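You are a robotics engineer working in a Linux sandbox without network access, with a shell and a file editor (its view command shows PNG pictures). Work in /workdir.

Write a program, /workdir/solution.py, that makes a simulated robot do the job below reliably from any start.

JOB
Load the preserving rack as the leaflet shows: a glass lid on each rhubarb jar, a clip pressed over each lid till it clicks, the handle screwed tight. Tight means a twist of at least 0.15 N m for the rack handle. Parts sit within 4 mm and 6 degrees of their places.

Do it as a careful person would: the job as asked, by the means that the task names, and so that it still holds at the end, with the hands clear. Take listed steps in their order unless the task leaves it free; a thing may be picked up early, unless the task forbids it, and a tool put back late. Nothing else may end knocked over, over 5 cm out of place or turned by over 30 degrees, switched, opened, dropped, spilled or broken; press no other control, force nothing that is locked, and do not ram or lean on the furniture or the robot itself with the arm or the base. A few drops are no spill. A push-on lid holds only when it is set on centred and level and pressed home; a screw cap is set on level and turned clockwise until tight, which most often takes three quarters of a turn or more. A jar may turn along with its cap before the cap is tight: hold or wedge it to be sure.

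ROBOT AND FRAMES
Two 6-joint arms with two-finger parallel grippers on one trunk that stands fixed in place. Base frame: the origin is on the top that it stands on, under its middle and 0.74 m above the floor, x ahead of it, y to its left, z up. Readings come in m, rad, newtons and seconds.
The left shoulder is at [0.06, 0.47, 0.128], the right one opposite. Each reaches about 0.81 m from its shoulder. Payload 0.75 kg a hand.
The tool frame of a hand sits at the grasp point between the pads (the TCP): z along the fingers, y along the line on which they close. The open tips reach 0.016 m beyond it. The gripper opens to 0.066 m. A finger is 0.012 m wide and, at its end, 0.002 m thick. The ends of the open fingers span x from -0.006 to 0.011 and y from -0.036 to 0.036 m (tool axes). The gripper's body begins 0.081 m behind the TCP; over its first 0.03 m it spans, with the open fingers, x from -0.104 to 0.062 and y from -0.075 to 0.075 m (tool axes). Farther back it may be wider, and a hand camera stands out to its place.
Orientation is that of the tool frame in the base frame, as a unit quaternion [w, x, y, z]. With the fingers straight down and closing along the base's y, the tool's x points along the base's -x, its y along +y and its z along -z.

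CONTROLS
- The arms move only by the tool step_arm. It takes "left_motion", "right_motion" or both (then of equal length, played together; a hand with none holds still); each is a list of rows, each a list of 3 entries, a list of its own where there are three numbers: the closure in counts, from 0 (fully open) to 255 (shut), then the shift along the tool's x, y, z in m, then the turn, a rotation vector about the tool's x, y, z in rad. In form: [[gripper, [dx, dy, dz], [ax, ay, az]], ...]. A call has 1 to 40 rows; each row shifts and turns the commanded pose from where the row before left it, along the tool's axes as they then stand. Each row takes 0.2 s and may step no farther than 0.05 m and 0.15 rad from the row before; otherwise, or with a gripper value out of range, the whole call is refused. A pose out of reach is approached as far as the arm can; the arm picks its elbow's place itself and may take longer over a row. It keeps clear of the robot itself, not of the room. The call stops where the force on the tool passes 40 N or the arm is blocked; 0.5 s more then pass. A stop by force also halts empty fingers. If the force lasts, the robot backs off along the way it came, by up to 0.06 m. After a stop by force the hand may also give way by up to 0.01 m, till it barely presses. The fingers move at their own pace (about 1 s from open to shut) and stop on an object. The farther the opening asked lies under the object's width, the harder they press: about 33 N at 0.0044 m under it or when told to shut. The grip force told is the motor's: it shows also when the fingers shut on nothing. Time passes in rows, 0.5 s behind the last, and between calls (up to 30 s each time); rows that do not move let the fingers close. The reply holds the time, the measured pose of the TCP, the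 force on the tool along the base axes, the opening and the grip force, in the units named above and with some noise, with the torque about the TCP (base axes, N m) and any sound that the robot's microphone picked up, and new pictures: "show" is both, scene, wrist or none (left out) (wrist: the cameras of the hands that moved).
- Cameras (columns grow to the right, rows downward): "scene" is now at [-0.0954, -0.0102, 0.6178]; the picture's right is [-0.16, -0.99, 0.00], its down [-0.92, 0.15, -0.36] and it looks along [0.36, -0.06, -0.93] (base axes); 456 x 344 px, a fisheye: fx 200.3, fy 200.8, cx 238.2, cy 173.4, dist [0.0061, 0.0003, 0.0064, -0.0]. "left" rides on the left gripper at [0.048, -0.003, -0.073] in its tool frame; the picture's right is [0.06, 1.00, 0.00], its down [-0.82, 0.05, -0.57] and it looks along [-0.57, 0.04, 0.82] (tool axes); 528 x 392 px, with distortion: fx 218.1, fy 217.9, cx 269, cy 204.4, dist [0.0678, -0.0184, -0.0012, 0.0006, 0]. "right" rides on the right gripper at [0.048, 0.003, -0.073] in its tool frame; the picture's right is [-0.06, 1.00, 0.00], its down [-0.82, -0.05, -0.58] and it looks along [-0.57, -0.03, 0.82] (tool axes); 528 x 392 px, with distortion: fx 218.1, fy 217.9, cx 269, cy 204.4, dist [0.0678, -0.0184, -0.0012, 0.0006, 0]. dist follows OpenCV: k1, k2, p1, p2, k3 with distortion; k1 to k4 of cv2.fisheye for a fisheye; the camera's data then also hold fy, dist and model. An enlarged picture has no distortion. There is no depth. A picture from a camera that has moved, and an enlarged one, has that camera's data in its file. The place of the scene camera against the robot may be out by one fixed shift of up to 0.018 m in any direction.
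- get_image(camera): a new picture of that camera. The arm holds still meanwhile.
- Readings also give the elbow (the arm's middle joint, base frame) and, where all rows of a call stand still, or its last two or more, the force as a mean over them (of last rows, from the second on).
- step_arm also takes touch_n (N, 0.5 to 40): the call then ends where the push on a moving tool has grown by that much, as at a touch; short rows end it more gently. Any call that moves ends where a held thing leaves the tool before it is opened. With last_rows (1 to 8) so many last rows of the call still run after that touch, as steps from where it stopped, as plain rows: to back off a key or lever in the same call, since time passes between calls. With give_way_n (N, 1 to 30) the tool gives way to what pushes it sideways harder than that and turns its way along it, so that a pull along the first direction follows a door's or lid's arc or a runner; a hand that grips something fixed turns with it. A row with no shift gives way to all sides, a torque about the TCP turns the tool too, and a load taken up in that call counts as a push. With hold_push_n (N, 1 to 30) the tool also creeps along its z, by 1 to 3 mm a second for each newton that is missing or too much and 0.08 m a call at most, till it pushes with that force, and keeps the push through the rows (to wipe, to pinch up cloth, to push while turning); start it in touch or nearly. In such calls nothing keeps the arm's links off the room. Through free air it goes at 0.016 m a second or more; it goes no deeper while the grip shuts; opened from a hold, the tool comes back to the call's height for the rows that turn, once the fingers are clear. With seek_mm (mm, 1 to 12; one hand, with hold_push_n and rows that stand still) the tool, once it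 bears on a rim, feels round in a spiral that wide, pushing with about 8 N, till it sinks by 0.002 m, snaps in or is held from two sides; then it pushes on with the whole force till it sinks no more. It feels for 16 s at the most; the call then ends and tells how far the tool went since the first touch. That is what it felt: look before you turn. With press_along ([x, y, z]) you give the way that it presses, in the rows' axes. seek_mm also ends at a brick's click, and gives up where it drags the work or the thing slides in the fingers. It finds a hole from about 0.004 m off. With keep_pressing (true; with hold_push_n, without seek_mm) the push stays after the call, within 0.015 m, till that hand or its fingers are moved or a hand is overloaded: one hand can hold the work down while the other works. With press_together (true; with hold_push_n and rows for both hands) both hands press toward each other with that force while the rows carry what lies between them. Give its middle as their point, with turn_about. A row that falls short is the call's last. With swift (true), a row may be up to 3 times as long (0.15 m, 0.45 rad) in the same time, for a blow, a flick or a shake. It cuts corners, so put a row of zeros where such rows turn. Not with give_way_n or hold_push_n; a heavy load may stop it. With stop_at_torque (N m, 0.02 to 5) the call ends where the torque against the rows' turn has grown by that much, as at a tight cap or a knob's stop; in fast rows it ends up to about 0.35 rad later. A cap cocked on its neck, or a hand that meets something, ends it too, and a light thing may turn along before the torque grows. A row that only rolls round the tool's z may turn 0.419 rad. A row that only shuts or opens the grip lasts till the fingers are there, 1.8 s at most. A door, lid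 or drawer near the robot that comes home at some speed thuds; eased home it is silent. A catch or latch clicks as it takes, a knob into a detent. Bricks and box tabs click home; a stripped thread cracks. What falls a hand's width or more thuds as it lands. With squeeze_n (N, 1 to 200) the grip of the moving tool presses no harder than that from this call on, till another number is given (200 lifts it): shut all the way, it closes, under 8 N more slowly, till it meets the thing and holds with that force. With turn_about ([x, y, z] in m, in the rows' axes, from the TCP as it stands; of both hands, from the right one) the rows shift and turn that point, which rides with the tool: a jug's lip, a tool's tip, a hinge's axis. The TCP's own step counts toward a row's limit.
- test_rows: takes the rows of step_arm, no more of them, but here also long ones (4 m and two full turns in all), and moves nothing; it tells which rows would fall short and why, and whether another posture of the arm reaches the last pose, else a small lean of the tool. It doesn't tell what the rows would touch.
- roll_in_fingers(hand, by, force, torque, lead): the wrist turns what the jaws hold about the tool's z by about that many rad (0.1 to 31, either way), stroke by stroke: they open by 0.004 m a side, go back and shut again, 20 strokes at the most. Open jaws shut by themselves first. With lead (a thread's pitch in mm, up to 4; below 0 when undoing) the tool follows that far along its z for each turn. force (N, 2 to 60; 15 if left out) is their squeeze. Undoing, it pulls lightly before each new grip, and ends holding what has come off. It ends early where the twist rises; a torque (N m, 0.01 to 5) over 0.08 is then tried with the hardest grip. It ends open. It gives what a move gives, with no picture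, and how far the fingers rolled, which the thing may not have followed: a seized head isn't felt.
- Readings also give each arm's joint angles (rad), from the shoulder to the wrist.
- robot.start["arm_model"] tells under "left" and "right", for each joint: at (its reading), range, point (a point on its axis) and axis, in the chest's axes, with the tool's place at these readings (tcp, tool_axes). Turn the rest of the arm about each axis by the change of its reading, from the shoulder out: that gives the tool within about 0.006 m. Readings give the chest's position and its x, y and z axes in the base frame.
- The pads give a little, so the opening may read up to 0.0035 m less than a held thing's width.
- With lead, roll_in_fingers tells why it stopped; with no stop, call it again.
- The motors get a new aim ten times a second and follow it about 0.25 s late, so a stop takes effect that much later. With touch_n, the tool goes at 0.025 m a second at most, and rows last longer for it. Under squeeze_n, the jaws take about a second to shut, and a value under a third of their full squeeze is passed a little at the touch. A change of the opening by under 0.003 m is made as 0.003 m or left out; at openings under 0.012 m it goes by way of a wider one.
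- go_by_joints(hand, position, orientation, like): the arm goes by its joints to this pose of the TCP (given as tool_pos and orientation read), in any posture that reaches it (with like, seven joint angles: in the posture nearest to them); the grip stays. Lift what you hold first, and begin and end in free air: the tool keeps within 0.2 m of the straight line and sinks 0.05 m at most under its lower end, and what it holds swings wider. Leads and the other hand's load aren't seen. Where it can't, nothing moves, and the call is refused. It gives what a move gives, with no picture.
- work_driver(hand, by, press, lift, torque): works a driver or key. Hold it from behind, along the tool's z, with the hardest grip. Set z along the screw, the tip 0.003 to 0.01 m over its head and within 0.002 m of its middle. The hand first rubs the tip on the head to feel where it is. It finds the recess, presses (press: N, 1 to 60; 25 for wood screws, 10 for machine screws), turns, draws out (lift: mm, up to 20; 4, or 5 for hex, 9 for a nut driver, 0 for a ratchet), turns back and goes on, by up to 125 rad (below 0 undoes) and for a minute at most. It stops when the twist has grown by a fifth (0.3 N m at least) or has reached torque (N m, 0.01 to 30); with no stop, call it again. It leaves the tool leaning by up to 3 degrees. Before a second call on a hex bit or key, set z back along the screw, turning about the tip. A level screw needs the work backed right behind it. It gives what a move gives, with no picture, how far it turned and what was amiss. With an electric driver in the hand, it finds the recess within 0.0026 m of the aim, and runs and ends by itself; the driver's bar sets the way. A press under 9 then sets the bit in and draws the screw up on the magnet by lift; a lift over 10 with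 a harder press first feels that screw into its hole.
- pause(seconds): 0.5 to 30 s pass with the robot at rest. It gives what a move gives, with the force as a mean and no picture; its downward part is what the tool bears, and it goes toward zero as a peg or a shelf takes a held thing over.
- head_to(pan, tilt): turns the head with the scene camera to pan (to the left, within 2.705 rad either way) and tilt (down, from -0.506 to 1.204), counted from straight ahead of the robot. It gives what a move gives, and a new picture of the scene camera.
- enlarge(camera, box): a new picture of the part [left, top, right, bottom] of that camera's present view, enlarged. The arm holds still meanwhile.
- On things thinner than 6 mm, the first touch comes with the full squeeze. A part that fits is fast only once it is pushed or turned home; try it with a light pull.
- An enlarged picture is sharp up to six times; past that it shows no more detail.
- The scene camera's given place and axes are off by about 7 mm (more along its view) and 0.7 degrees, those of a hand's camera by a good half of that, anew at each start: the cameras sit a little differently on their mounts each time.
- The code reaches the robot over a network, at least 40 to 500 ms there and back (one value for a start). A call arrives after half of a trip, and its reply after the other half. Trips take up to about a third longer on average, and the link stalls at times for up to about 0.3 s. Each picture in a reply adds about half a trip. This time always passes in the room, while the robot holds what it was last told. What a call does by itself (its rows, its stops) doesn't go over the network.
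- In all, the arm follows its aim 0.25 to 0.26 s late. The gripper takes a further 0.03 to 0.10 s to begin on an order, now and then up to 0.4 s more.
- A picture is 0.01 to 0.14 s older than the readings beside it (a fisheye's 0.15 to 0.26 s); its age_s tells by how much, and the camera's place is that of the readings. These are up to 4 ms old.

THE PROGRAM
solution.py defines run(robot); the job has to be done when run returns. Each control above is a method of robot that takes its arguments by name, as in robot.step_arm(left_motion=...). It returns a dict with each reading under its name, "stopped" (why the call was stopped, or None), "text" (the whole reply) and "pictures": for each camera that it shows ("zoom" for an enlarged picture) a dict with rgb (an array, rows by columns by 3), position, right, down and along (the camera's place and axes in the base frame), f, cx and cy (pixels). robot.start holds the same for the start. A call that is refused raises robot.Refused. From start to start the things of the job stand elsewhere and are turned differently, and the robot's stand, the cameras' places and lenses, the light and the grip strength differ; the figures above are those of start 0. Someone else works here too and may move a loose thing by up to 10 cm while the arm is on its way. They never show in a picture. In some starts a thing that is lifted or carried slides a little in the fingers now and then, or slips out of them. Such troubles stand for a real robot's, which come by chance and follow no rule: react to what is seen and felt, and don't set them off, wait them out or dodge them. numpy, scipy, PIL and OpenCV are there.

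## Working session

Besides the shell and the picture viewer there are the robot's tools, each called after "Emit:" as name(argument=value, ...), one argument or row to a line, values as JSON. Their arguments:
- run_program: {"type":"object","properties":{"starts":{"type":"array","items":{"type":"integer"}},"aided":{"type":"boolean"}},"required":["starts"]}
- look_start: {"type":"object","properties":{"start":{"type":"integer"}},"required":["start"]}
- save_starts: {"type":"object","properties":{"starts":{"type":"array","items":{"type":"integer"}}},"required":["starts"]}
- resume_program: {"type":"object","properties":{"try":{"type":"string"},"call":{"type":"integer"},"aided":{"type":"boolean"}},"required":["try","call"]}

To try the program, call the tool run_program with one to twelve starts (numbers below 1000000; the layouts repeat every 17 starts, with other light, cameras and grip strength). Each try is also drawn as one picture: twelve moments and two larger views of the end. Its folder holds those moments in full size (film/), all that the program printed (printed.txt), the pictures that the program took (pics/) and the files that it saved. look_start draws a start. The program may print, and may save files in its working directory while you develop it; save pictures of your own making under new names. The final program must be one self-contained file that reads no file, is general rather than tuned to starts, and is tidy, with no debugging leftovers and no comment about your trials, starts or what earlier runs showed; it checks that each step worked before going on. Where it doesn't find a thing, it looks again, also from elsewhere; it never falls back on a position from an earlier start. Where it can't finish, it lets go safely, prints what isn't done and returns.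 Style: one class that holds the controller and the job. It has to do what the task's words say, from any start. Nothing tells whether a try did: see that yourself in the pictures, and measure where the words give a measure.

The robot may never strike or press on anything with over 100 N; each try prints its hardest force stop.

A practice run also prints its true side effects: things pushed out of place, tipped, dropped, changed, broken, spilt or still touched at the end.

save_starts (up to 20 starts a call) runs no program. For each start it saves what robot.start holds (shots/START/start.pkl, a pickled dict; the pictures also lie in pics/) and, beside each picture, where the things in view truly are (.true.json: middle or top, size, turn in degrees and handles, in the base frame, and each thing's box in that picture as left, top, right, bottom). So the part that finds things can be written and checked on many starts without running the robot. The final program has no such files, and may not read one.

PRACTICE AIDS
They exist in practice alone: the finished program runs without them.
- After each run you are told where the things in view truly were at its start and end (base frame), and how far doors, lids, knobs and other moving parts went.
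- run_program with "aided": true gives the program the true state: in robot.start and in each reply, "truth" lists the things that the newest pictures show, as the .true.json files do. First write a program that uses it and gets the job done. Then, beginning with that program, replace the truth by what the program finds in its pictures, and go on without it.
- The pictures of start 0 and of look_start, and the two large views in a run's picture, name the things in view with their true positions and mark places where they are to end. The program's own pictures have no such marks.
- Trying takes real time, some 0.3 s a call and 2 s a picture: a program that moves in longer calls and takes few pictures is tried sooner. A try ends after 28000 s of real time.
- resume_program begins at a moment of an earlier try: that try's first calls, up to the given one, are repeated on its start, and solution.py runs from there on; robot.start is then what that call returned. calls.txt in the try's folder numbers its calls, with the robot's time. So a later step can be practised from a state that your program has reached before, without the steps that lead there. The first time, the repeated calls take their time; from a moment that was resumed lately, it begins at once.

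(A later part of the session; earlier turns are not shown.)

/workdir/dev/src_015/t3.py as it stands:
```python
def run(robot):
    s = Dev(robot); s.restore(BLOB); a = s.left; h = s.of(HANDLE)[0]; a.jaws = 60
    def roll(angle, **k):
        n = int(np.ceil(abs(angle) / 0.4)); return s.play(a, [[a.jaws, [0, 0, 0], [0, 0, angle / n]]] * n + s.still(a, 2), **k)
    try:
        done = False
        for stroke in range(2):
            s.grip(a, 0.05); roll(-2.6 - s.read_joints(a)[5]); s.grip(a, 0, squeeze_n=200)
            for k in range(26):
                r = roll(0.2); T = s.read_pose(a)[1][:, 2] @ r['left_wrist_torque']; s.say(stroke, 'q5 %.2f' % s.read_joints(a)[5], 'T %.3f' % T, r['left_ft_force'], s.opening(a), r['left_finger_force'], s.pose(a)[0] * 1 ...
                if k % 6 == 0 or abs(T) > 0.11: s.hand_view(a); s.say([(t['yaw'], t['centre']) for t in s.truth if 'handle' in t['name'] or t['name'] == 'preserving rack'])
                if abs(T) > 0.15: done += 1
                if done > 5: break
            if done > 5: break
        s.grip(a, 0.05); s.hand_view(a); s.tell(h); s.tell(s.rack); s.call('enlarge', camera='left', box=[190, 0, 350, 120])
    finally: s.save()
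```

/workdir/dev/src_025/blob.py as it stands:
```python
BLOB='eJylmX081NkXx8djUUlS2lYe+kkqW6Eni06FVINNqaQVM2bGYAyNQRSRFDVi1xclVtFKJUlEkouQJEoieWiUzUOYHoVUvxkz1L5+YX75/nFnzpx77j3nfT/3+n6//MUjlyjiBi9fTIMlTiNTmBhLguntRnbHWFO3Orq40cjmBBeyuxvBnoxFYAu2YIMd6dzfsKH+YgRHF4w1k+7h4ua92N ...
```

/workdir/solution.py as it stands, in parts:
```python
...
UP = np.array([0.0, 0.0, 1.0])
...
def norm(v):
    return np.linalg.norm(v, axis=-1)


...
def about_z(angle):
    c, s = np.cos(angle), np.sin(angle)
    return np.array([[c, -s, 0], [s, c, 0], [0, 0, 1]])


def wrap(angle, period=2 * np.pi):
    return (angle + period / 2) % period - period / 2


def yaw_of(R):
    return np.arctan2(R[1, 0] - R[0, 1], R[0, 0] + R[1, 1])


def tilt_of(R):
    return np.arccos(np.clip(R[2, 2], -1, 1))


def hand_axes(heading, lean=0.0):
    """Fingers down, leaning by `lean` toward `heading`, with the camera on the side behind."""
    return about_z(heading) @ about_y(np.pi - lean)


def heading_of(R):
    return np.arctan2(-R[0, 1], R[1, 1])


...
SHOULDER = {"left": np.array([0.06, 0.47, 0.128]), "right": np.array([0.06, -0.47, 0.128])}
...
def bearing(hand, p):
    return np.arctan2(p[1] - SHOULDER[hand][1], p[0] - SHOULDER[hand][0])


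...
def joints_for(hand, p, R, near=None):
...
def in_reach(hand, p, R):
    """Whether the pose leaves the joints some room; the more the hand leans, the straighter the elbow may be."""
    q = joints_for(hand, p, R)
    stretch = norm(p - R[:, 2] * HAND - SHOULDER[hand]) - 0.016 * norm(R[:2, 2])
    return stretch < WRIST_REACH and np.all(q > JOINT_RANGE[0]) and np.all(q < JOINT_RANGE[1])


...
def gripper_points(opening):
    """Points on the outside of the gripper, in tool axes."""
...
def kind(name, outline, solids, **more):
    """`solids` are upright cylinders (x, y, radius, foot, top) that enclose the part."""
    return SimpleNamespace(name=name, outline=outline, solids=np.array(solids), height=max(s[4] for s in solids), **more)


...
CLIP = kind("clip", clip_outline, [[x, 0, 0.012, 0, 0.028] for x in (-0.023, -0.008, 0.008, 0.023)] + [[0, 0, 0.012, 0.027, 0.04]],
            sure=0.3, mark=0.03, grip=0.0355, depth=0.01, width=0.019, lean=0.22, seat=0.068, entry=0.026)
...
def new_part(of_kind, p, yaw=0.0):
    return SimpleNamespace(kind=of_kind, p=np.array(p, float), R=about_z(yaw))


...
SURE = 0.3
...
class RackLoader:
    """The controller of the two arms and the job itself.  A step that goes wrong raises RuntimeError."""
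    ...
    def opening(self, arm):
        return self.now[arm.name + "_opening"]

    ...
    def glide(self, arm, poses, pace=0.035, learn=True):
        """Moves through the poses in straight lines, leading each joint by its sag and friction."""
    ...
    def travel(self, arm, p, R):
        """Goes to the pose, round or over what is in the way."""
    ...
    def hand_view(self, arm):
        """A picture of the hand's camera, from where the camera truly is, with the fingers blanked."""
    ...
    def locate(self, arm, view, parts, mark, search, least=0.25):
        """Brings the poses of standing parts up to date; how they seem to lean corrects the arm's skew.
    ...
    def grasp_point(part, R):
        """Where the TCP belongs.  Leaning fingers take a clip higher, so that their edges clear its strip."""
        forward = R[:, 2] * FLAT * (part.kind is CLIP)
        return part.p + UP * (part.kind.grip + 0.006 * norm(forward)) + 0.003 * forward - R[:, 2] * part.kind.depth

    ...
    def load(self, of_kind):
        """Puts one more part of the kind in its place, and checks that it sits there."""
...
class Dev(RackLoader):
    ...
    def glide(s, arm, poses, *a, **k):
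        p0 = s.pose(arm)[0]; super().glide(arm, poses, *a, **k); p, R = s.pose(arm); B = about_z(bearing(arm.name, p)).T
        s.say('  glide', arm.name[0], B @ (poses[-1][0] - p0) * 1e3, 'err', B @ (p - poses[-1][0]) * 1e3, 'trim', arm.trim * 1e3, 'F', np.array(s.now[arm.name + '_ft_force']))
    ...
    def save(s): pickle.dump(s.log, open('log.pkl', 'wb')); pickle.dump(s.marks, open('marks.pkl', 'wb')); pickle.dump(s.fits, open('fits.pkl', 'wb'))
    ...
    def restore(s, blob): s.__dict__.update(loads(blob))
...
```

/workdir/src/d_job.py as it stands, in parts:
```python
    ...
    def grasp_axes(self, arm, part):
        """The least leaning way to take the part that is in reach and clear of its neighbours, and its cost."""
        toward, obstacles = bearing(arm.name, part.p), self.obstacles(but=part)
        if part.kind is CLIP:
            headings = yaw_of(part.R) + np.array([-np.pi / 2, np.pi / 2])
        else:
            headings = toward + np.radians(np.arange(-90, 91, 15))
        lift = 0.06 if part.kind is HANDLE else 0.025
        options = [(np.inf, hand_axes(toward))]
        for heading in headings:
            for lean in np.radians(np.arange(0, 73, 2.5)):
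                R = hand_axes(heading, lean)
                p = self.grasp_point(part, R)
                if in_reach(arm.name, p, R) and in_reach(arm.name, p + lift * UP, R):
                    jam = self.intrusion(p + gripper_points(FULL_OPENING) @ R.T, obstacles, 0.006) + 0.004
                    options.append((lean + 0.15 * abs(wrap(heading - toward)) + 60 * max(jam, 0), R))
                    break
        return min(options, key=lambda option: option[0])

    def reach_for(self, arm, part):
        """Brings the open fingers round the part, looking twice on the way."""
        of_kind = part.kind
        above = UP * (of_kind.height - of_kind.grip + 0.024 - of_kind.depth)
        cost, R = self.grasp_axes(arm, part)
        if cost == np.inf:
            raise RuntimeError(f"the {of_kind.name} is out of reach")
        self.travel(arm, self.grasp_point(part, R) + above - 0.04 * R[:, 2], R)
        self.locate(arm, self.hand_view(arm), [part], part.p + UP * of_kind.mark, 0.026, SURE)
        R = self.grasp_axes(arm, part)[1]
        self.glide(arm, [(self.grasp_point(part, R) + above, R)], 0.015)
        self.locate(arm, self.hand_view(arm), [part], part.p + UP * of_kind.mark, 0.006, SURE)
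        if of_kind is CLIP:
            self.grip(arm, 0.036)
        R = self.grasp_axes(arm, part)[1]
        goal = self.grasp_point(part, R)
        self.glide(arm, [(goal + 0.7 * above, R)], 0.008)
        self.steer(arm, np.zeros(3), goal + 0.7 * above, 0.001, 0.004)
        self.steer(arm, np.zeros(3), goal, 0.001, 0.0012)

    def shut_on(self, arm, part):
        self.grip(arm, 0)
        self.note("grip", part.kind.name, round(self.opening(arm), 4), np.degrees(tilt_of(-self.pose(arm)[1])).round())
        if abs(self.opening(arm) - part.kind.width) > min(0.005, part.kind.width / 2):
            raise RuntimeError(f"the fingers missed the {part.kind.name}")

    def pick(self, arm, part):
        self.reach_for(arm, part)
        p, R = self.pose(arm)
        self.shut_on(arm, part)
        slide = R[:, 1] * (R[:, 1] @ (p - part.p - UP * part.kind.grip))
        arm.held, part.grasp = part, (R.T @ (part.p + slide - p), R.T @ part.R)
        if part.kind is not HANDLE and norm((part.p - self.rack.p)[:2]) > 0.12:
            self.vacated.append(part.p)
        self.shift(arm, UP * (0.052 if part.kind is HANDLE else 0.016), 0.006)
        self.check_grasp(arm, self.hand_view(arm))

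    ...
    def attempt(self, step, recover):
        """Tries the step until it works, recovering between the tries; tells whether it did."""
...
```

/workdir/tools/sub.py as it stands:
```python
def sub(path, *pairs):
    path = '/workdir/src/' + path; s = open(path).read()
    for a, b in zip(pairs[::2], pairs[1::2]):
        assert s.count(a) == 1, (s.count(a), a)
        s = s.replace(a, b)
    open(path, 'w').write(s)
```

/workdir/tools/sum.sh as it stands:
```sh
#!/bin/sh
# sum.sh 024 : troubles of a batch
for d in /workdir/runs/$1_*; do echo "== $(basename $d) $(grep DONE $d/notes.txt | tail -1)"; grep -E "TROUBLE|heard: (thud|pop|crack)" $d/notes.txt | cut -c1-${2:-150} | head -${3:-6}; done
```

```bash
cd /workdir; cp -r src dev/src_026; tools/sum.sh 026; grep -n "DONE clip 3" runs/026_start83/notes.txt; awk '/DONE clip 3/{f=1} f' runs/026_start83/notes.txt | head -60 | cut -c1-220
```

```text
== 026_start57 718 DONE screwing the handle tight t 991
== 026_start76 771 DONE screwing the handle tight t 980
== 026_start83 539 DONE clip 3 t 812
542 TROUBLE the left hand does not get there ['load', 'take', 'bring_near', 'pick', 'reach_for', 'glide', 'glide']
567 TROUBLE the left hand does not get there ['load', 'take', 'bring_near', 'pick', 'reach_for', 'glide', 'glide']
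592 TROUBLE the left hand does not get there ['load', 'take', 'bring_near', 'pick', 'reach_for', 'glide', 'glide']
617 TROUBLE the left hand does not get there ['load', 'take', 'bring_near', 'pick', 'reach_for', 'glide', 'glide']
622:539 DONE clip 3 t 812
539 DONE clip 3 t 812
540   glide l [325.5 182.6 -63.4] err [0.5 0.4 0.5] trim [ 0.5 -3.6  2.  -1.4  2.6  1.7] F [-21.3  -0.1   1.1]
541 locate clip shift [10.4  6.2 -3.6] turn [ 0.7 -0.8 -2.8] q 0.52 skew [-0.9  0.5 -0. ]
542 TROUBLE the left hand does not get there ['load', 'take', 'bring_near', 'pick', 'reach_for', 'glide', 'glide']
544   glide l [ 0.1 -0.1 45. ] err [-10.4   0.    4. ] trim [ 0.4  8.3  0.1  0.8 -2.2  1.5] F [19.2 -4.9  0.1]
546   glide l [12.9 -0.2 -9.3] err [-13.1   0.2 -25.4] trim [  1.  -20.7 -41.9  -1.7  24.2  -1.1] F [24.6 -5.6 -0.1]
547   glide r [-2.7  0.5  0.6] err [ 0.7 -0.4 -0.8] trim [ 4.7 -8.5  1.2 -3.1  0.2  3.5] F [10.8 -0.6  4.9]
548   glide l [-268.1  133.2  177. ] err [-1.7  0.1  0.4] trim [ 2.   3.1 -9.  -2.7  4.5 -1. ] F [ 0.1 -1.3 -7.7]
559   found clip 0.54 [771.2 296.    9.7]
559   found handle 0.43 [103.6 -95.1   8.2]
559 survey 0.45 [410.6 150.9 -12.8] {'jar': 0, 'lid': 0, 'clip': 0, 'handle': 0}
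560   glide l [ 233.7 -200.6  -64.9] err [-2.1 -0.6  1. ] trim [  2.3   5.1 -13.2  -1.    6.1   1.1] F [-9.9  9.  -4.9]
561 locate rack shift [-9.5  0.7 10.8] turn [ 0.6  1.1 -3.9] q 0.25 skew [-1.4  0.9  0. ]
561 wide 0.45 [-11.4   0.6  11.2]
561 locate rack shift [ 0.2 -0.1  0.1] turn [0.7 0.7 0. ] q 0.45 skew [-1.4  0.9  0. ]
562 lens 0.55 [ 1.7  0.7 -0.2]
563   glide l [-4.8 -6.5 21.8] err [-1.8 -1.7  1.4] trim [  5.7   7.1 -14.6  -2.9   8.7   3.2] F [ 0.6  1.5 -6.5]
564 locate rack shift [ 0.4 -1.  -0.9] turn [ 0.3  0.3 -0. ] q 0.46 skew [-1.4  0.3 -0. ]
564 locate rack shift [ 0.4 -1.  -0.9] turn [ 0.3  0.3 -0. ] q 0.46 skew [-1.4  0.3 -0. ]
564 error [-9.2 -2.2 10.7]
565   glide l [ 310.7  229.8 -102.8] err [-2.1  0.3  0.8] trim [ -0.2   9.8 -27.8  11.6  11.3 -12.3] F [-21.3  -0.3   0.8]
566 locate clip shift [15.8  6.6 -2. ] turn [ 0.8 -1.1 -5.7] q 0.50 skew [-1.4  0.  -0. ]
567 TROUBLE the left hand does not get there ['load', 'take', 'bring_near', 'pick', 'reach_for', 'glide', 'glide']
569   glide l [-0.1 -0.1 45. ] err [-8.2  0.2  1. ] trim [  0.7  15.6 -29.5   1.2  18.1   1.2] F [ 9.9 -1.9 -2.9]
571   glide l [10.5 -0.5 -3.7] err [ -9.4   0.5 -23.6] trim [ -0.2 -28.6 -25.2   2.1  19.9  -2.7] F [20.6 -4.5  0. ]
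572   glide r [ 2.1  0.2 -2.1] err [-0.2  0.2 -1.3] trim [ 0.2 -6.1 -3.2  0.7  1.5  1. ] F [-3.3 -0.4  1. ]
573   glide l [-268.4  133.8  174. ] err [-1.5  1.1  2.4] trim [-1.6  4.7 -7.9 -1.2  2.6 -5.8] F [ 1.1 -1.2 -5.6]
584   found clip 0.59 [779.7 299.6   8.5]
584   found handle 0.43 [ 96.9 -99.1  10. ]
584 survey 0.49 [408.1 150.4  -8.5] {'jar': 0, 'lid': 0, 'clip': 0, 'handle': 0}
585   glide l [ 233.7 -202.6  -58.3] err [-1.3 -0.5  1.8] trim [  4.2   5.3 -14.1  -4.8   8.1   7.2] F [-10.    9.6  -5.6]
586 locate rack shift [-8.9 -0.1  5.9] turn [ 0.7  0.8 -5.6] q 0.43 skew [-2.   0.6 -0. ]
586 locate rack shift [-8.9 -0.1  5.9] turn [ 0.7  0.8 -5.6] q 0.43 skew [-2.   0.6 -0. ]
587 lens 0.57 [ 1.1  0.7 -0.4]
588   glide l [-3.2 -5.4 10.4] err [ 0.7 -0.5  0.7] trim [  4.7   4.2 -10.4  -3.7   7.1   8. ] F [-1.2  3.  -4.8]
589 locate rack shift [-0.1 -2.1  0.5] turn [-0.3  0.5 -0.3] q 0.46 skew [-2.  -0.1 -0. ]
589 locate rack shift [-0.1 -2.1  0.5] turn [-0.3  0.5 -0.3] q 0.46 skew [-2.  -0.1 -0. ]
589 error [-6.8 -2.9  6.7]
590   glide l [ 318.   234.  -104.7] err [-1.9  1.4  2.9] trim [ -1.2  11.6 -25.7   4.9   7.9 -15.8] F [-20.4   0.    0.8]
591 locate clip shift [ 6.7  2.5 -1.8] turn [ 1.  -0.9 -4.7] q 0.52 skew [-1.7 -0.1 -0. ]
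592 TROUBLE the left hand does not get there ['load', 'take', 'bring_near', 'pick', 'reach_for', 'glide', 'glide']
594   glide l [-0.3 -0.1 45. ] err [-7.1  0.3  3.9] trim [ 0.6  9.1 -9.5  0.7  5.5  2.1] F [ 5.8 -1.5 -3.7]
596   glide l [10.1 -0.3 -8.8] err [-10.4   0.6 -22.2] trim [  0.5  -6.8 -50.    0.1  37.4  -3.8] F [24.6 -5.7  0.5]
597   glide r [-1.  -0.4  3.4] err [ 0.8  0.3 -0.7] trim [-0.2 -7.  -0.6  0.9  3.4  0.8] F [10.2  0.7  5.1]
598   glide l [-267.2  134.3  171.9] err [-1.7  1.2  2.8] trim [ -1.1   6.7 -11.2  -2.6   2.7   1.9] F [10.7 -1.3  3.3]
609   found clip 0.58 [780.7 299.3   9.8]
609   found handle 0.42 [  92.  -103.4   10.2]
609 survey 0.48 [402.6 147.9  -3. ] {'jar': 0, 'lid': 0, 'clip': 0, 'handle': 0}
610   glide l [ 234.3 -204.8  -47.2] err [-2.3 -0.6  1.8] trim [  3.5  10.2 -22.3  -2.9  10.2   7.6] F [-8.6  8.8 -5. ]
611 locate rack shift [-3.7 -0.4  0.8] turn [-0.2  1.2 -5.8] q 0.43 skew [-2.4  0.3 -0. ]
611 locate rack shift [-3.7 -0.4  0.8] turn [-0.2  1.2 -5.8] q 0.43 skew [-2.4  0.3 -0. ]
612 lens 0.57 [ 1.3  0.6 -0.5]
613   glide l [ 1.3 -0.4  0.1] err [ 1.2 -0.1  0.5] trim [  4.8   8.4 -18.3  -5.2  11.4   7.6] F [-9.7  9.5 -6. ]
614 locate rack shift [ 0.  -0.3  0.1] turn [-0.2  0.3 -0.2] q 0.45 skew [-1.8 -0.2 -0. ]
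614 locate rack shift [ 0.  -0.3  0.1] turn [-0.2  0.3 -0.2] q 0.45 skew [-1.8 -0.2 -0. ]
614 error [-0.9 -0.   1.1]
615   glide l [ 323.2  237.6 -105.7] err [-1.6  0.9  2.8] trim [ -1.9  10.2 -25.6  10.2   4.6 -18.9] F [-20.3  -2.    0.9]
616 locate clip shift [ 0.3  0.1 -3.8] turn [ 0.7 -1.  -4.5] q 0.51 skew [-1.6 -0.2 -0. ]
617 TROUBLE the left hand does not get there ['load', 'take', 'bring_near', 'pick', 'reach_for', 'glide', 'glide']
619   glide l [-0.1  0.1 45. ] err [-6.9  0.2 13.3] trim [  1.5  27.9 -15.1  -1.3   7.9  -3.7] F [-7.9  1.2 -4.2]
```

```bash
cd /workdir; cat > /tmp/r.py <<'E'
import sys; sys.path.insert(0,'/workdir')
import solution as S, numpy as np
np.set_printoptions(precision=2,suppress=True)
part=S.new_part(S.CLIP,[.781,.302,.009],np.radians(44))
for dh in (0,10,20,30):
  for lean in range(45,81,5):
    R=S.hand_axes(np.radians(44-90+dh),np.radians(lean)); p=S.RackLoader.grasp_point(part,R)
    print(dh,lean,S.in_reach('left',p,R),S.in_reach('left',p+.025*S.UP,R),round(S.norm(p-R[:,2]*S.HAND-S.SHOULDER['left']),3),S.joints_for('left',p,R), 'low %.3f'%(p+S.gripper_points(.036)@R.T)[:,2].min())
E
python3 /tmp/r.py; python3 - <<'E'
import pickle
s=pickle.load(open('/workdir/shots/3/start.pkl','rb'))
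m=s['arm_model']['left']
print(m if not isinstance(m,dict) else {k:(v if k!='joints' else [(j['range']) for j in v]) for k,v in m.items()})
E
cat tools/layouts.py
```

```text
0 45 False False 0.626 [-0.1   1.19  0.34 -0.56  1.03  0.85] low 0.039
0 50 False False 0.616 [-0.09  1.21  0.34 -0.65  0.97  0.92] low 0.039
0 55 False False 0.607 [-0.08  1.24  0.34 -0.76  0.91  1.  ] low 0.039
0 60 False False 0.599 [-0.07  1.18  0.51 -0.94  0.8   1.19] low 0.034
0 65 True True 0.592 [-0.06  1.14  0.63 -1.14  0.74  1.39] low 0.026
0 70 True True 0.587 [-0.05  1.14  0.7  -1.34  0.72  1.58] low 0.018
0 75 True True 0.583 [-0.04  1.14  0.74 -1.53  0.73  1.76] low 0.010
0 80 True True 0.581 [-0.04  1.16  0.77 -1.7   0.76  1.91] low 0.003
10 45 False False 0.612 [-0.14  1.19  0.34 -0.43  0.94  0.63] low 0.039
10 50 False False 0.6 [-0.13  1.15  0.47 -0.54  0.8   0.74] low 0.039
10 55 True True 0.589 [-0.12  1.07  0.66 -0.73  0.65  0.93] low 0.039
10 60 True True 0.58 [-0.11  1.04  0.78 -0.96  0.55  1.16] low 0.034
10 65 True True 0.572 [-0.1   1.03  0.86 -1.24  0.5   1.44] low 0.026
10 70 True True 0.566 [-0.1   1.03  0.92 -1.53  0.5   1.72] low 0.018
10 75 True True 0.562 [-0.09  1.04  0.96 -1.79  0.53  1.97] low 0.010
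10 80 True True 0.56 [-0.09  1.06  0.98 -1.99  0.59  2.17] low 0.003
20 45 False False 0.603 [-0.17  1.16  0.4  -0.27  0.83  0.38] low 0.039
20 50 True True 0.59 [-0.17  1.05  0.66 -0.38  0.61  0.5 ] low 0.039
20 55 True True 0.578 [-0.16  1.    0.8  -0.56  0.46  0.68] low 0.039
20 60 True True 0.568 [-0.16  0.98  0.91 -0.85  0.34  0.97] low 0.034
20 65 True True 0.559 [-0.15  0.97  0.98 -1.31  0.28  1.43] low 0.026
20 70 True True 0.553 [-0.15  0.97  1.04 -1.82  0.29  1.93] low 0.018
20 75 True True 0.548 [-0.15  0.98  1.08 -2.18  0.36  2.29] low 0.010
20 80 False False 0.545 [-0.15  1.    1.1  -2.4   0.46  2.51] low 0.003
30 45 False False 0.598 [-0.22  1.1   0.51 -0.07  0.74  0.09] low 0.039
30 50 True True 0.585 [-0.22  1.02  0.72 -0.1   0.53  0.12] low 0.039
30 55 True True 0.573 [-0.21  0.97  0.86 -0.15  0.35  0.18] low 0.039
30 60 False True 0.562 [-0.21  0.95  0.96 -0.3   0.19  0.33] low 0.034
30 65 False False 0.553 [-0.21  0.94  1.03 -1.08  0.07  1.11] low 0.026
30 70 False False 0.546 [-0.21  0.94  1.09 -2.62  0.13  2.65] low 0.018
30 75 False False 0.542 [-0.21  0.96  1.13 -2.88  0.26  2.91] low 0.010
30 80 False False 0.539 [-0.21  0.98  1.15 -2.96  0.39  2.99] low 0.003
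{'at': [0.66043, -0.07592, 0.0, 1.5893, 0.00332, 1.63904, 0.66288], 'range': [[-3.05433, 3.05433], [-1.81514, 1.22173], [0.0, 0.0], [0.03491, 3.10669], [-3.05433, 3.05433], [-1.8326, 2.19911], [-3.05433, 3.05433]], 'point': [[0.06, 0.47, -0.048], [0.06, 0.47, 0.0], [0.06, 0.47, 0.0], [0.0889, 0.4475, 0.3037], [0.2466, 0.3251, 0.3152], [0.3255, 0.2638, 0.3209], [0.3244, 0.2642, 0.2162]], 'axis': [[0.0, 0.0, -1.0], [0.6134, 0.7898, 0.0], [0.0, 0.0, 0.0], [0.6134, 0.7898, 0.0], [-0.7885, 0.6124, -0.0574], [0.6135, 0.7897, -0.0034], [0.0106, -0.004, 0.9999]], 'slides': [False, False, False, False, False, False, False], 'tcp': [0.3234, 0.2646, 0.1212], 'tool_axes': [[-0.9999, -0.0032, 0.0098], [-0.0031, 1.0, 0.004], [-0.0098, 0.004, -0.9999]]}
import sys,json,glob,pickle,numpy as np; sys.path.insert(0,'/workdir/tools')
import replay as r, solution as S
def layouts():
    rows={}
    for f in sorted(glob.glob('/workdir/runs/02[0-9]*/log.pkl')):
        run=f.split('/')[3]; st=int(run.split('start')[1])
        if run.startswith(('021','022')): continue
        for e in r.log(run)[28:44]:
            T=e[2].get('truth') or []
            if len(T)>len(rows.get(st%17,(0,[]))[1]): rows[st%17]=(st,T)
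    for f in glob.glob('/workdir/shots/*/pics/000_scene.true.json'):
        st=int(f.split('/')[3]); T=json.load(open(f)); T=T if isinstance(T,list) else T.get('things',T)
        if st%17 not in rows: rows[st%17]=(st,T)
    return dict(sorted(rows.items()))
```

```bash
cd /workdir; grep -h " grip clip" runs/02[456]*/notes.txt | awk '{print $4}' | sort | uniq -c | head -20; for r in 025_start58 025_start64 026_start76; do grep -A2 " grip clip" runs/$r/notes.txt | grep -E "grip|held" | cut -c1-100; done | head -30; cat tools/blob.py
```

```text
      3 0.0
     19 0.0187
     31 0.0188
     83 0.0189
      8 0.019
      2 0.0191
      1 0.0198
336 grip clip 0.0187 3.0
338 held clip shift [-0.8  0.5 -0.5] turn [-0.2  0.8 -0. ] q 0.45 skew [-0.3 -0.3 -0. ]
376 grip clip 0.0187 18.0
378 held clip shift [-1.   0.5 -0.1] turn [-0.2  1.3 -0.2] q 0.48 skew [-0.2 -0.7 -0. ]
401 grip clip 0.0187 1.0
403 held clip shift [-0.7  0.2  0.9] turn [ 0.  -0.2 -0.3] q 0.50 skew [-0.1 -0.7 -0. ]
439 grip clip 0.0187 38.0
441 held clip shift [-0.2  0.2 -0.3] turn [ 0.  -0.2 -0.3] q 0.39 skew [-0.5 -0.8 -0. ]
462 grip clip 0.0187 0.0
464 held clip shift [-2.2  0.  -0.1] turn [-0.   0.6 -0.1] q 0.40 skew [-0.6 -0.6 -0. ]
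497 grip clip 0.0187 50.0
499 held clip shift [-0.2  0.3 -1.5] turn [ 0.  -0.1 -0.5] q 0.40 skew [-0.4 -0.8 -0. ]
519 grip clip 0.0187 0.0
521 held clip shift [-0.6  0.1  0.9] turn [ 0.  0. -0.] q 0.37 skew [-0.4 -0.6 -0. ]
308 grip clip 0.0189 0.0
310 held clip shift [-1.9  0.3  1.9] turn [-0.2 -0.4  0.1] q 0.38 skew [-1.  -0.8 -0. ]
348 grip clip 0.0189 11.0
350 held clip shift [-0.1  0.5 -0.8] turn [-0.   0.8 -0.3] q 0.44 skew [-0.6 -1.  -0. ]
381 grip clip 0.0189 28.0
383 held clip shift [-0.6  0.4 -0.3] turn [-0.2  0.8  0.3] q 0.39 skew [-0.4 -0.3 -0. ]
407 grip clip 0.0189 1.0
409 held clip shift [-2.4  0.4  0.8] turn [-0.1 -0.3 -0. ] q 0.41 skew [-0.6 -0.3 -0. ]
444 grip clip 0.0189 44.0
446 held clip shift [ 0.2  0.2 -1.6] turn [-0.3 -0.7  0.3] q 0.40 skew [-0.4 -0.5 -0. ]
468 grip clip 0.0189 0.0
470 held clip shift [-1.9  0.4  1. ] turn [-0.3  0.1  0.2] q 0.36 skew [ 0.  -0.5 -0. ]
373 grip clip 0.0189 7.0
375 held clip shift [-0.5  0.3 -0.4] turn [-0.1  1.1 -0.2] q 0.47 skew [-0.8  0.1 -0. ]
413 grip clip 0.0189 23.0
415 held clip shift [-0.   0.6  0.5] turn [-0.2  1.5  0.1] q 0.39 skew [-0.6  0.6 -0. ]
import sys,pickle
m=pickle.load(open(f'/workdir/runs/{sys.argv[1]}/marks.pkl','rb'))
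if len(sys.argv)<3: print({k:v[0] for k,v in m.items()})
else:
    open('/workdir/src/blob.py','w').write('BLOB=%r\n'%m[sys.argv[2]][1]); print(m[sys.argv[2]][0])
```

```bash
cd /workdir; cat src/t4.py; python3 tools/blob.py 026_start83; sed -n '537,542p' runs/026_start83/calls.txt | cut -c1-150
```

```text
def run(robot):
    s = Dev(robot); a = s.left; d = np.radians; O = np.zeros(3)
    def tagged(tag, control, **k):
        r = s.call(control, **k); s.log[-1][1]['tag'] = tag; return r
    def ridge(p, R, depth):
        z = R @ unit(np.array([0, -0.149, -0.258])); u = R[:, 0]
        return p + R @ RIDGE + z * depth, np.column_stack([u, np.cross(z, u), z])
    try:
        s.aided_survey(); L = s.leaflet
        for arm in (s.left, s.right): s.fix_aim(arm); s.say('lens', s.find_lens(arm), arm.lens * 1e3)
        s.rest(s.right)
        p, R = s.pose(a); s.glide(a, [(np.r_[p[:2], 0.34], R)])
        tagged('head', 'head_to', pan=0.3, tilt=1.05)
        v = make_view(tagged('over', 'get_image', camera='scene')['pictures']['scene']); o = []
        for w in (0, -0.17):
            P = new_part(LEAFLET, [.25, .3, 0.015]); P.R = turn([w, 0, 0])
            for q, (P,) in sightings(v, [P], grid(.24, .015), d(np.arange(0, 90, 6)), count=4):
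                for rep in range(3):
                    sh, sp, q = track(v, visible_edges(v.eye, [P], []), P.p, [.02] * 3 + [.07, .03, .05], axes=P.R); P.p = P.p + sh; P.R = sp @ P.R
                o.append((q, P))
        q, P = max(o, key=lambda x: x[0]); s.say('leaflet', q, P.p * 1e3, L)
        P.p[2] = 0.096 * np.sin(tilt_of(P.R))
        for back in (0.09, 0.05):
            s.glide(a, [ridge(P.p, P.R, -back)]); s.steer(a, O, ridge(P.p, P.R, -back)[0], .003, .003); tagged('leaflet', 'get_image', camera='left')
        P.p[:2] = L['centre'][:2] - P.R[:2, 2] * 0.13
        s.glide(a, [ridge(P.p, P.R, -0.03), ridge(P.p, P.R, 0.012)], .015); tagged('at', 'get_image', camera='left'); s.grip(a, 0); s.say('leaflet grip', s.opening(a))
        s.glide(a, [ridge(P.p + 0.035 * UP, P.R, 0.012)], .01); tagged('held', 'get_image', camera='left'); tagged('heldscene', 'get_image', camera='scene'); s.say([t for t in s.truth if 'leaflet' in t['name']])
        way = [((0.15, 0.265), 25), ((0.05, 0.235), 8), ((-0.05, 0.205), 5), ((-0.14, 0.18), 12), ((-0.21, 0.14), 30)]
        s.glide(a, [ridge(np.r_[c, 0.04], about_z(d(y)), 0.012) for c, y in way], .02); tagged('heldscene', 'get_image', camera='scene'); s.say([t for t in s.truth if 'leaflet' in t['name']])
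        c, R = np.r_[way[-1][0], 0], about_z(d(30))
        s.glide(a, [ridge(c, R, 0.012)], .01); s.grip(a, FULL_OPENING)
        s.glide(a, [ridge(c, R, -0.06)]); tagged('parked', 'get_image', camera='left'); s.say([t for t in s.truth if 'leaflet' in t['name']])
        s.glide(a, [(np.array([0.1, 0.22, 0.36]), hand_axes(d(-80))), (np.array([0.3, 0.3, 0.3]), hand_axes(d(-35))), (np.array([0.36, 0.47, 0.24]), hand_axes(0))])
        v = make_view(tagged('over2', 'get_image', camera='scene')['pictures']['scene'])
        for x in (0.1, 0.4, 0.7):
            for y in (-0.25, 0.05, 0.35):
                px = project(v, np.array([x, y, 0]) + grid(0.19, 0.19, (0, 0.12)))
                tagged('tile %g %g' % (x, y), 'enlarge', camera='scene', box=np.clip([px.min(0), px.max(0)], 0, v.hidden.shape[::-1]).round().astype(int).ravel().tolist())
    finally: s.save()
{'jar 1': 84, 'jar 2': 109, 'jar 3': 168, 'jar 4': 221, 'lid 1': 246, 'lid 2': 274, 'lid 3': 306, 'lid 4': 357, 'clip 1': 420, 'clip 2': 480, 'clip 3': 539}
537 810.5 s step_arm
538 810.8 s get_image
539 812.1 s step_arm
540 816.5 s step_arm
541 816.7 s get_image
542 821.0 s step_arm
```

```bash
cd /workdir; ls dev dev/src_023; cat dev/src_023/t3.py | head -20; grep -l "restore" src/*.py dev/*/*.py | head
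```

```text
dev:
base.py
e1.py
e2.py
e3.py
e4.py
e5.py
e6.py
e7.py
m.py
src_015
src_021
src_023
src_024
src_025
src_026
v.py

dev/src_023:
a_geometry.py
b_vision.py
blob.py
c_control.py
d_job.py
t1.py
t2.py
t3.py
t4.py
t5.py
z_dev.py
def run(robot):
    s = Dev(robot); s.restore(BLOB); a = s.left; h = a.held
    seat = lambda: s.on_rack(UP * STUD_TOP)
    def tell(what):
        s.hand_view(a); t = s.true(HANDLE)[0]; r = s.true(RACK)[0]
        s.say(what, 'mine', (s.carried(a).p - seat()) * 1e3, 'true', (np.array(t['centre']) - r['centre'])[:2] * 1e3, 'foot', t['foot_top_z'][0], 'tilt', t['tilt'], 'rack', r['centre'][:2], s.now['left_ft_force'])
    try:
        yaw = yaw_of(s.carried(a).R); base = np.array([0, -0.0025, 0])
        for off, seek in (((0, 0), 1), ((5, 0), 1), ((0, 5), 0), ((-5, 0), 1), ((0, -5), 0), ((0, 8), 1)):
            goal = seat() + base + np.r_[off, 0] / 1000
            s.fix_aim(a); s.glide(a, [s.holding_pose(a, goal + UP * 0.012, yaw)], 0.006); s.steer(a, h.grasp[0], goal + UP * 0.004); tell('over %s' % (off,))
            s.lower(a, seat()[2] - 0.005); tell('low')
            if seek:
                r = s.play(a, s.still(a, 6), hold_push_n=8, seek_mm=6, press_along=(s.pose(a)[1].T @ -UP).tolist()); s.lose_aim(a); tell('seek')
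            s.shift(a, UP * 0.015, 0.005); tell('up')
    finally: s.save()
src/t3.py
src/z_dev.py
dev/src_015/t3.py
dev/src_015/z_dev.py
dev/src_021/t3.py
dev/src_021/z_dev.py
dev/src_023/t3.py
dev/src_023/z_dev.py
dev/src_024/t3.py
dev/src_024/z_dev.py
```

```bash
cd /workdir/src && cat > /tmp/e.py <<'E'
import sys; sys.path.insert(0,'/workdir/tools')
from sub import sub
sub('d_job.py', '''        """The least leaning way to take the part that is in reach and clear of its neighbours, and its cost."""
        toward, obstacles = bearing(arm.name, part.p), self.obstacles(but=part)
        if part.kind is CLIP:
            headings = yaw_of(part.R) + np.array([-np.pi / 2, np.pi / 2])
        else:
            headings = toward + np.radians(np.arange(-90, 91, 15))
''','''        """The least leaning way to take the part that is in reach and clear of its neighbours, with its cost.

        A clip is taken square on, unless it is so far off that only a grasp askew reaches it.
        """
        toward, obstacles = bearing(arm.name, part.p), self.obstacles(but=part)
        if part.kind is CLIP:
            headings = [(yaw_of(part.R) + side + askew, 1.6 * abs(askew))
                        for side in (-np.pi / 2, np.pi / 2) for askew in np.radians(np.arange(-24, 25, 8))]
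        else:
            headings = [(toward + aside, 0) for aside in np.radians(np.arange(-90, 91, 15))]
''','''        for heading in headings:
''','''        for heading, cost in headings:
''','''                    options.append((lean + 0.15 * abs(wrap(heading - toward)) + 60 * max(jam, 0), R))
                    break
        return min(options, key=lambda option: option[0])
''','''                    cost += max(lean, 3 * lean - 1.9) + 0.15 * abs(wrap(heading - toward)) + 60 * max(jam, 0)
                    options.append((cost, R))
                    break
        return min(options, key=lambda option: option[0])

    def grasp_pose(self, arm, part):
        cost, R = self.grasp_axes(arm, part)
        if cost == np.inf:
            raise RuntimeError(f"the {part.kind.name} is out of reach")
        return self.grasp_point(part, R), R
''','''        cost, R = self.grasp_axes(arm, part)
        if cost == np.inf:
            raise RuntimeError(f"the {of_kind.name} is out of reach")
        self.travel(arm, self.grasp_point(part, R) + above - 0.04 * R[:, 2], R)
        self.locate(arm, self.hand_view(arm), [part], part.p + UP * of_kind.mark, 0.026, SURE)
        R = self.grasp_axes(arm, part)[1]
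        self.glide(arm, [(self.grasp_point(part, R) + above, R)], 0.015)
''','''        goal, R = self.grasp_pose(arm, part)
        self.travel(arm, goal + above - 0.04 * R[:, 2], R)
        self.locate(arm, self.hand_view(arm), [part], part.p + UP * of_kind.mark, 0.026, SURE)
        goal, R = self.grasp_pose(arm, part)
        self.glide(arm, [(goal + above, R)], 0.015)
''','''        R = self.grasp_axes(arm, part)[1]
        goal = self.grasp_point(part, R)
        self.glide(arm, [(goal + 0.7 * above, R)], 0.008)
''','''        goal, R = self.grasp_pose(arm, part)
        self.glide(arm, [(goal + 0.7 * above, R)], 0.008)
''','''        self.shut_on(arm, part)
        slide =''','''        self.shut_on(arm, part)
        if part.kind is CLIP and self.opening(arm) < CLIP.width + 0.0007:
            part.R = about_z(wrap(heading_of(R) + np.pi / 2 - yaw_of(part.R), np.pi)) @ part.R
        slide =''')
E
python3 /tmp/e.py; cat > t6.py <<'E'
def run(robot):
    s = Dev(robot); s.restore(BLOB)
    try: s.attempt(partial(s.load, CLIP), s.take_stock)
    finally: s.save()
E
cd ..; python3 tools/blob.py 026_start83 'clip 3'; ./mk.sh blob.py t6.py; cat > /tmp/r.py <<'E'
import sys,time; sys.path.insert(0,'/workdir')
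import solution as S, numpy as np
from types import SimpleNamespace as N
class T(S.RackLoader):
    def __init__(s): pass
    def obstacles(s,but=None): return np.zeros((0,4))
for x,y,yaw in ((.781,.302,44),(.781,.302,39),(.80,.302,39),(.82,.3,39),(.768,.265,49),(.741,.349,35),(.7,.397,42),(.6,.4,40),(.5,.3,10)):
    part=S.new_part(S.CLIP,[x,y,.009],np.radians(yaw)); t=time.time(); c,R=T().grasp_axes(N(name='left'),part)
    print(x,y,yaw,'cost %.2f lean %.0f dev %.0f  %.2fs'%(c,np.degrees(S.tilt_of(-R)),np.degrees(S.wrap(S.heading_of(R)+np.pi/2-np.radians(yaw),np.pi)),time.time()-t))
E
python3 /tmp/r.py
```

```text
539
0.781 0.302 44 cost 1.27 lean 55 dev 8  0.03s
0.781 0.302 39 cost 1.48 lean 55 dev 16  0.03s
0.8 0.302 39 cost 1.82 lean 57 dev 24  0.03s
0.82 0.3 39 cost 2.47 lean 70 dev 24  0.03s
0.768 0.265 49 cost 1.04 lean 55 dev 0  0.03s
0.741 0.349 35 cost 1.03 lean 52 dev 0  0.03s
0.7 0.397 42 cost 0.63 lean 30 dev 0  0.03s
0.6 0.4 40 cost 0.11 lean 0 dev 0  0.00s
0.5 0.3 10 cost 0.15 lean 0 dev 0  0.00s
```

Emit:
resume_program(
  try="026_start83",
  call=539,
  aided=true,
)

```text
start 83: the program ran to its end; ended at 899 s after 60 calls; force stops 0; side effects: none; picture: runs/027_start83/film.png
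truly, at the start (base frame, m): preserving rack middle [0.401, 0.15, 0.014], turned 55.0 degrees; rhubarb jar middle [0.204, -0.083, 0.047], turned 45.0 degrees; glass lid middle [0.619, 0.192, 0.018], turned 40.0 degrees; rhubarb jar middle [0.296, -0.041, 0.047], turned 13.0 degrees; glass lid middle [0.683, 0.259, 0.018], turned 40.0 degrees; rhubarb jar middle [0.245, -0.193, 0.047], turned 58.0 degrees; glass lid middle [0.558, 0.265, 0.018], turned 40.0 degrees; rhubarb jar middle [0.343, -0.141, 0.047], turned 25.0 degrees; glass lid middle [0.622, 0.331, 0.018], turned 40.0 degrees; spring clip middle [0.781, 0.302, 0.029], turned 44.0 degrees; spring clip middle [0.741, 0.349, 0.029], turned 35.0 degrees; spring clip middle [0.701, 0.397, 0.029], turned 42.0 degrees; spring clip middle [0.662, 0.444, 0.029], turned 37.0 degrees; rack handle middle [0.095, -0.099, 0.08], turned 33.0 degrees; preserving rack leaflet middle [0.148, 0.252, 0.133], turned 48.0 degrees; lid board middle [0.641, 0.321, 0.005], turned 40.0 degrees
truly, at the end (base frame, m): preserving rack middle [0.401, 0.15, 0.014], turned 55.0 degrees; rhubarb jar middle [0.465, 0.161, 0.045], turned 88.0 degrees; glass lid middle [0.392, 0.215, 0.085], turned 28.0 degrees; rhubarb jar middle [0.391, 0.214, 0.045], turned 38.0 degrees; glass lid middle [0.466, 0.161, 0.085], turned 20.0 degrees; rhubarb jar middle [0.413, 0.088, 0.045], turned 76.0 degrees; glass lid middle [0.34, 0.141, 0.085], turned 13.0 degrees; rhubarb jar middle [0.34, 0.14, 0.045], turned 58.0 degrees; glass lid middle [0.412, 0.089, 0.085], turned 9.0 degrees; spring clip middle [0.465, 0.161, 0.088], turned 55.0 degrees; spring clip middle [0.391, 0.214, 0.088], turned 55.0 degrees; spring clip middle [0.413, 0.088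, 0.088], turned 54.0 degrees; spring clip middle [0.34, 0.14, 0.088], turned 53.0 degrees; rack handle middle [0.095, -0.099, 0.08], turned 33.0 degrees; lid board middle [0.641, 0.321, 0.005], turned 40.0 degrees; jar board middle [0.228, -0.12, 0.025], turned 33.0 degrees
```

```bash
cd /workdir; grep -vE "glide" runs/027_start83/notes.txt | cut -c1-170 | head -40
```

```text
2 locate clip shift [10.9  5.7 -3.5] turn [ 1.  -0.9 -3.4] q 0.52 skew [-0.9  0.5 -0. ]
4 locate clip shift [ 1.3  0.6 -0.4] turn [ 0.9 -1.5 -1.9] q 0.53 skew [-1.6  0.9  0. ]
9 grip clip 0.0189 56.0
11 held clip shift [-2.7  1.1  1.6] turn [-0.7 -2.   0.9] q 0.45 skew [-2.3  1.7  0. ]
13 held clip shift [-0.9  0.2  1.6] turn [-0.3 -3.8  0.5] q 0.50 skew [-2.3  1.7  0. ]
22 lowered -0.6
27 locate clip shift [-1.7  4.5  5.7] turn [-0.   0.3 -0.7] q 0.57 skew [-2.3  1.7  0. ]
29 locate clip shift [ 0.9 -0.4 -1.8] turn [-0.1  0.3 -0. ] q 0.54 skew [-2.2  1.5  0. ]
33 grip clip 0.0189 0.0
35 held clip shift [-2.9 -0.3  1.4] turn [ 0.2 -1.4  0. ] q 0.38 skew [-2.1  1.4  0. ]
37 held clip shift [-1.5  0.1  1.2] turn [-0.2 -0.8  0.6] q 0.44 skew [-2.1  1.4  0. ]
37 locate rack shift [3.4 6.2 1.1] turn [-0.1  2.3 -0.3] q 0.41 skew [-2.1  1.4  0. ]
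37 locate rack shift [3.4 6.2 1.1] turn [-0.1  2.3 -0.3] q 0.41 skew [-2.1  1.4  0. ]
41 held clip shift [ 0.2  0.2 -0. ] turn [-0.1  0.2  0.3] q 0.42 skew [-1.2  0.4 -0. ]
41 locate rack shift [-0.6  0.7 -0.2] turn [-0.   1.2  0.2] q 0.42 skew [-1.2  0.4 -0. ]
41 locate rack shift [-0.6  0.7 -0.2] turn [-0.   1.2  0.2] q 0.42 skew [-1.2  0.4 -0. ]
45 over clip [ 0.1  0.2 29.3] tilt 0.4
52 lowered 0.5
53 pressed 14 False
54 TEXT heard: snap
54 pressed 22 True
60 locate rack shift [ 1.1 -0.4 -0.1] turn [-0.3  0.1 -0.3] q 0.46 skew [-0.7 -0.2 -0. ]
60 locate rack shift [ 1.1 -0.4 -0.1] turn [-0.3  0.1 -0.3] q 0.46 skew [-0.7 -0.2 -0. ]
60 locate clip shift [-2.5  1.   2.9] turn [ 0.3 -0.8  1. ] q 0.54 skew [-0.5 -0.1 -0. ]
60 inspect clip [-2.5  1.   2.9] [-2.2  0.8  2. ] [0.8 1.6] 0.54 true [0.465, 0.161] foot 0.068 yaw 55.0 tilt 0
```

```bash
cd /workdir; cat tools/slides.py; python3 tools/slides.py 2>&1 | tail -30 | cut -c1-160; grep -E "slipped" runs/02*/notes.txt | cut -c1-200
```

```text
import sys,glob,re; sys.path.insert(0,'/workdir/tools')
import replay as r, numpy as np
from scipy.spatial.transform import Rotation
np.set_printoptions(precision=0,suppress=True)
N={'jar':'rhubarb jar','lid':'glass lid','clip':'spring clip','handle':'rack handle','leaflet':'preserving rack leaflet'}
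for f in sorted(glob.glob('/workdir/runs/%s*/notes.txt'%sys.argv[1])):
    run=f.split('/')[3]; L=r.log(run)
    for l in open(f):
        m=re.match(r'(\d+) grip (\w+)',l)
        if not m: continue
        c,name=int(m[1]),N[m[2]]; h='left' if 'left_motion' in L[c-1][1] else 'right'; last=None
        for i in range(c-1,len(L)):
            e=L[i]
            if e[0]!='step_arm' or h+'_motion' not in e[1]: continue
            if e[1][h+'_motion'][-1][0]!=255 or 'hold_push_n' in e[1]: break
            p=np.array(e[2][h+'_tool_pos']); w,x,y,z=e[2][h+'_orientation']; R=Rotation.from_quat([x,y,z,w]).as_matrix()
            T=[t for t in e[2].get('truth') or [] if t['name']==name]
            if not T: continue
            t=min(T,key=lambda t:np.linalg.norm(t['centre']-p)); rel=R.T@(t['centre']-p)*1e3; tilt=t.get('tilt',0)
            lim=14 if m[2]=='leaflet' else 6
            if last is not None and (np.linalg.norm(rel-last[0])>lim or abs(tilt-last[1])>5): print(run,i+1,m[2],'rows',len(e[1][h+'_motion']),'rel',last[0],'->',rel,'tilt',last[1],'->',tilt,(e[2]['stopped'] or '')[:40])
            last=rel,tilt
            if e[2]['stopped']: break
Traceback (most recent call last):
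  File "/workdir/tools/slides.py", line 6, in <module>
    for f in sorted(glob.glob('/workdir/runs/%s*/notes.txt'%sys.argv[1])):
                                                            ~~~~~~~~^^^
IndexError: list index out of range
runs/022_start3/notes.txt:218 TROUBLE the lid slipped out of the fingers ['load', 'put', 'hover', 'travel', 'glide', 'glide', 'play']
runs/024_start45/notes.txt:588 TROUBLE the clip slipped out of the fingers ['load', 'take', 'bring_near', 'pick', 'shift', 'glide', 'glide', 'play']
runs/025_start60/notes.txt:537 TROUBLE the handle slipped out of the fingers ['load', 'put', 'hover', 'travel', 'glide', 'glide', 'play']
```

```bash
cd /workdir; python3 tools/slides.py 0 2>&1 | tail -40 | cut -c1-150; ls runs | tr '\n' ' '
```

```text
024_start54 13 leaflet rows 33 rel [-33. -19. 124.] -> [-62.  -5. 119.] tilt 1 -> 5 
024_start54 337 clip rows 33 rel [ 3.  0. 25.] -> [-2. -3. 27.] tilt 0 -> 3 
024_start54 515 clip rows 21 rel [ 25. -10.  21.] -> [ 29. -16.  18.] tilt 1 -> 2 
024_start54 774 leaflet rows 33 rel [-53.  -5. 125.] -> [-23. -23. 128.] tilt 2 -> 1 
024_start55 13 leaflet rows 28 rel [-37. -36. 115.] -> [-19. -32. 122.] tilt 4 -> 6 
024_start55 380 clip rows 17 rel [ 8.  2. 25.] -> [11.  7. 28.] tilt 1 -> 1 
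024_start55 521 clip rows 19 rel [15.  9. 18.] -> [ 9. 14. 20.] tilt 1 -> 2 
024_start55 587 handle rows 33 rel [38.  6. 47.] -> [33.  2. 48.] tilt 0 -> 0 
024_start55 775 leaflet rows 28 rel [-25. -32. 115.] -> [-39. -37. 110.] tilt 2 -> 3 
024_start56 12 leaflet rows 5 rel [-31.  -9. 123.] -> [-36. -28. 144.] tilt 3 -> 6 
024_start56 278 lid rows 23 rel [ 1. -4. 14.] -> [ -1. -10.  13.] tilt 0 -> 0 
024_start56 301 lid rows 27 rel [ 2. -2. 11.] -> [-1. -8. 13.] tilt 0 -> 3 
024_start56 423 clip rows 33 rel [-0. -1. 24.] -> [ -1. -11.  23.] tilt 1 -> 1 
024_start56 539 clip rows 17 rel [10.  7. 15.] -> [16. -1. 21.] tilt 1 -> 1 
024_start56 566 clip rows 17 rel [ 4. -4. 24.] -> [-0. -9. 29.] tilt 0 -> 2 
024_start56 612 clip rows 19 rel [13. 13. 10.] -> [21. 15. 11.] tilt 0 -> 3 
025_start50 85 jar rows 27 rel [ 2.  2. 22.] -> [ 3.  3. 28.] tilt 0 -> 1 
025_start58 557 handle rows 29 rel [24.  1. 45.] -> [26.  2. 50.] tilt 0 -> 1 
025_start60 13 leaflet rows 33 rel [-10.  -5. 111.] -> [-28. -13. 114.] tilt 2 -> 2 
025_start60 94 jar rows 25 rel [-7. -6. 26.] -> [-1. -5. 22.] tilt 0 -> 0 
025_start60 335 clip rows 33 rel [-1. -0. 27.] -> [-6. -6. 29.] tilt 0 -> 0 
025_start60 426 clip rows 17 rel [13. -2. 26.] -> [ 8. -7. 23.] tilt 0 -> 1 
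025_start60 537 handle rows 29 rel [ 7. -5. 57.] -> [ -5. -43. 108.] tilt 0 -> 0 stopped in row 5 (left hand): the held t
025_start60 573 handle rows 29 rel [ 6. -4. 58.] -> [11. -6. 52.] tilt 1 -> 0 
025_start60 753 leaflet rows 34 rel [-17. -11. 112.] -> [ -1.  -6. 116.] tilt 2 -> 2 
025_start72 13 leaflet rows 29 rel [-21. -31. 109.] -> [  3. -31. 113.] tilt 3 -> 6 
025_start72 145 jar rows 19 rel [11.  6. 23.] -> [-9.  2. 35.] tilt 1 -> 34 
025_start72 586 clip rows 19 rel [16.  8. 21.] -> [10. 12. 22.] tilt 0 -> 3 
025_start72 647 handle rows 33 rel [36.  5. 45.] -> [29.  1. 46.] tilt 1 -> 0 
025_start72 821 leaflet rows 30 rel [ 30. -29. 110.] -> [ 12. -34. 108.] tilt 1 -> 1 
025_start73 13 leaflet rows 33 rel [ 11.  -9. 116.] -> [  4. -38. 117.] tilt 2 -> 4 
025_start73 212 lid rows 23 rel [ 2. -4. 11.] -> [ -1. -10.  11.] tilt 0 -> 0 
025_start73 245 lid rows 27 rel [ 1. -2. 12.] -> [-2. -9. 12.] tilt 0 -> 0 
025_start73 360 clip rows 33 rel [ 0. -1. 24.] -> [ -0. -11.  26.] tilt 1 -> 2 
025_start73 454 clip rows 17 rel [11.  4. 15.] -> [16. -1. 21.] tilt 0 -> 1 
025_start73 509 clip rows 19 rel [15. 10.  8.] -> [21. 14.  9.] tilt 0 -> 2 
025_start73 737 leaflet rows 35 rel [-11. -36. 114.] -> [ -4.  -7. 117.] tilt 1 -> 1 
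026_start57 546 handle rows 10 rel [23.  1. 45.] -> [33.  0. 63.] tilt 0 -> 0 
026_start76 148 jar rows 19 rel [ 3.  0. 23.] -> [ 4. -0. 30.] tilt 1 -> 0 
026_start76 376 clip rows 35 rel [ 2.  1. 26.] -> [ 4. -0. 32.] tilt 0 -> 2 
004_start28 005_start28 006_start28 007_start31 008_start31 009_start31 010_start28 010_start4 011_start0 011_start10 011_start28 011_start3 011_start31 011_start4 012_start28 012_start3 013_start3 014_start28 014_start3 015_start10 015_start28 015_start3 016_start3 017_start3 018_start3 019_start3 020_start12 020_start17 020_start19 020_start24 020_start25 020_start32 020_start5 020_start9 021_start3 022_start19 022_start24 022_start28 022_start3 023_start34 023_start37 023_start38 023_start39 023_start40 024_start43 024_start44 024_start45 024_start46 024_start47 024_start49 024_start51 024_start54 024_start55 024_start56 025_start50 025_start58 025_start60 025_start63 025_start64 025_start68 025_start72 025_start73 026_start57 026_start76 026_start83 027_start83 
```

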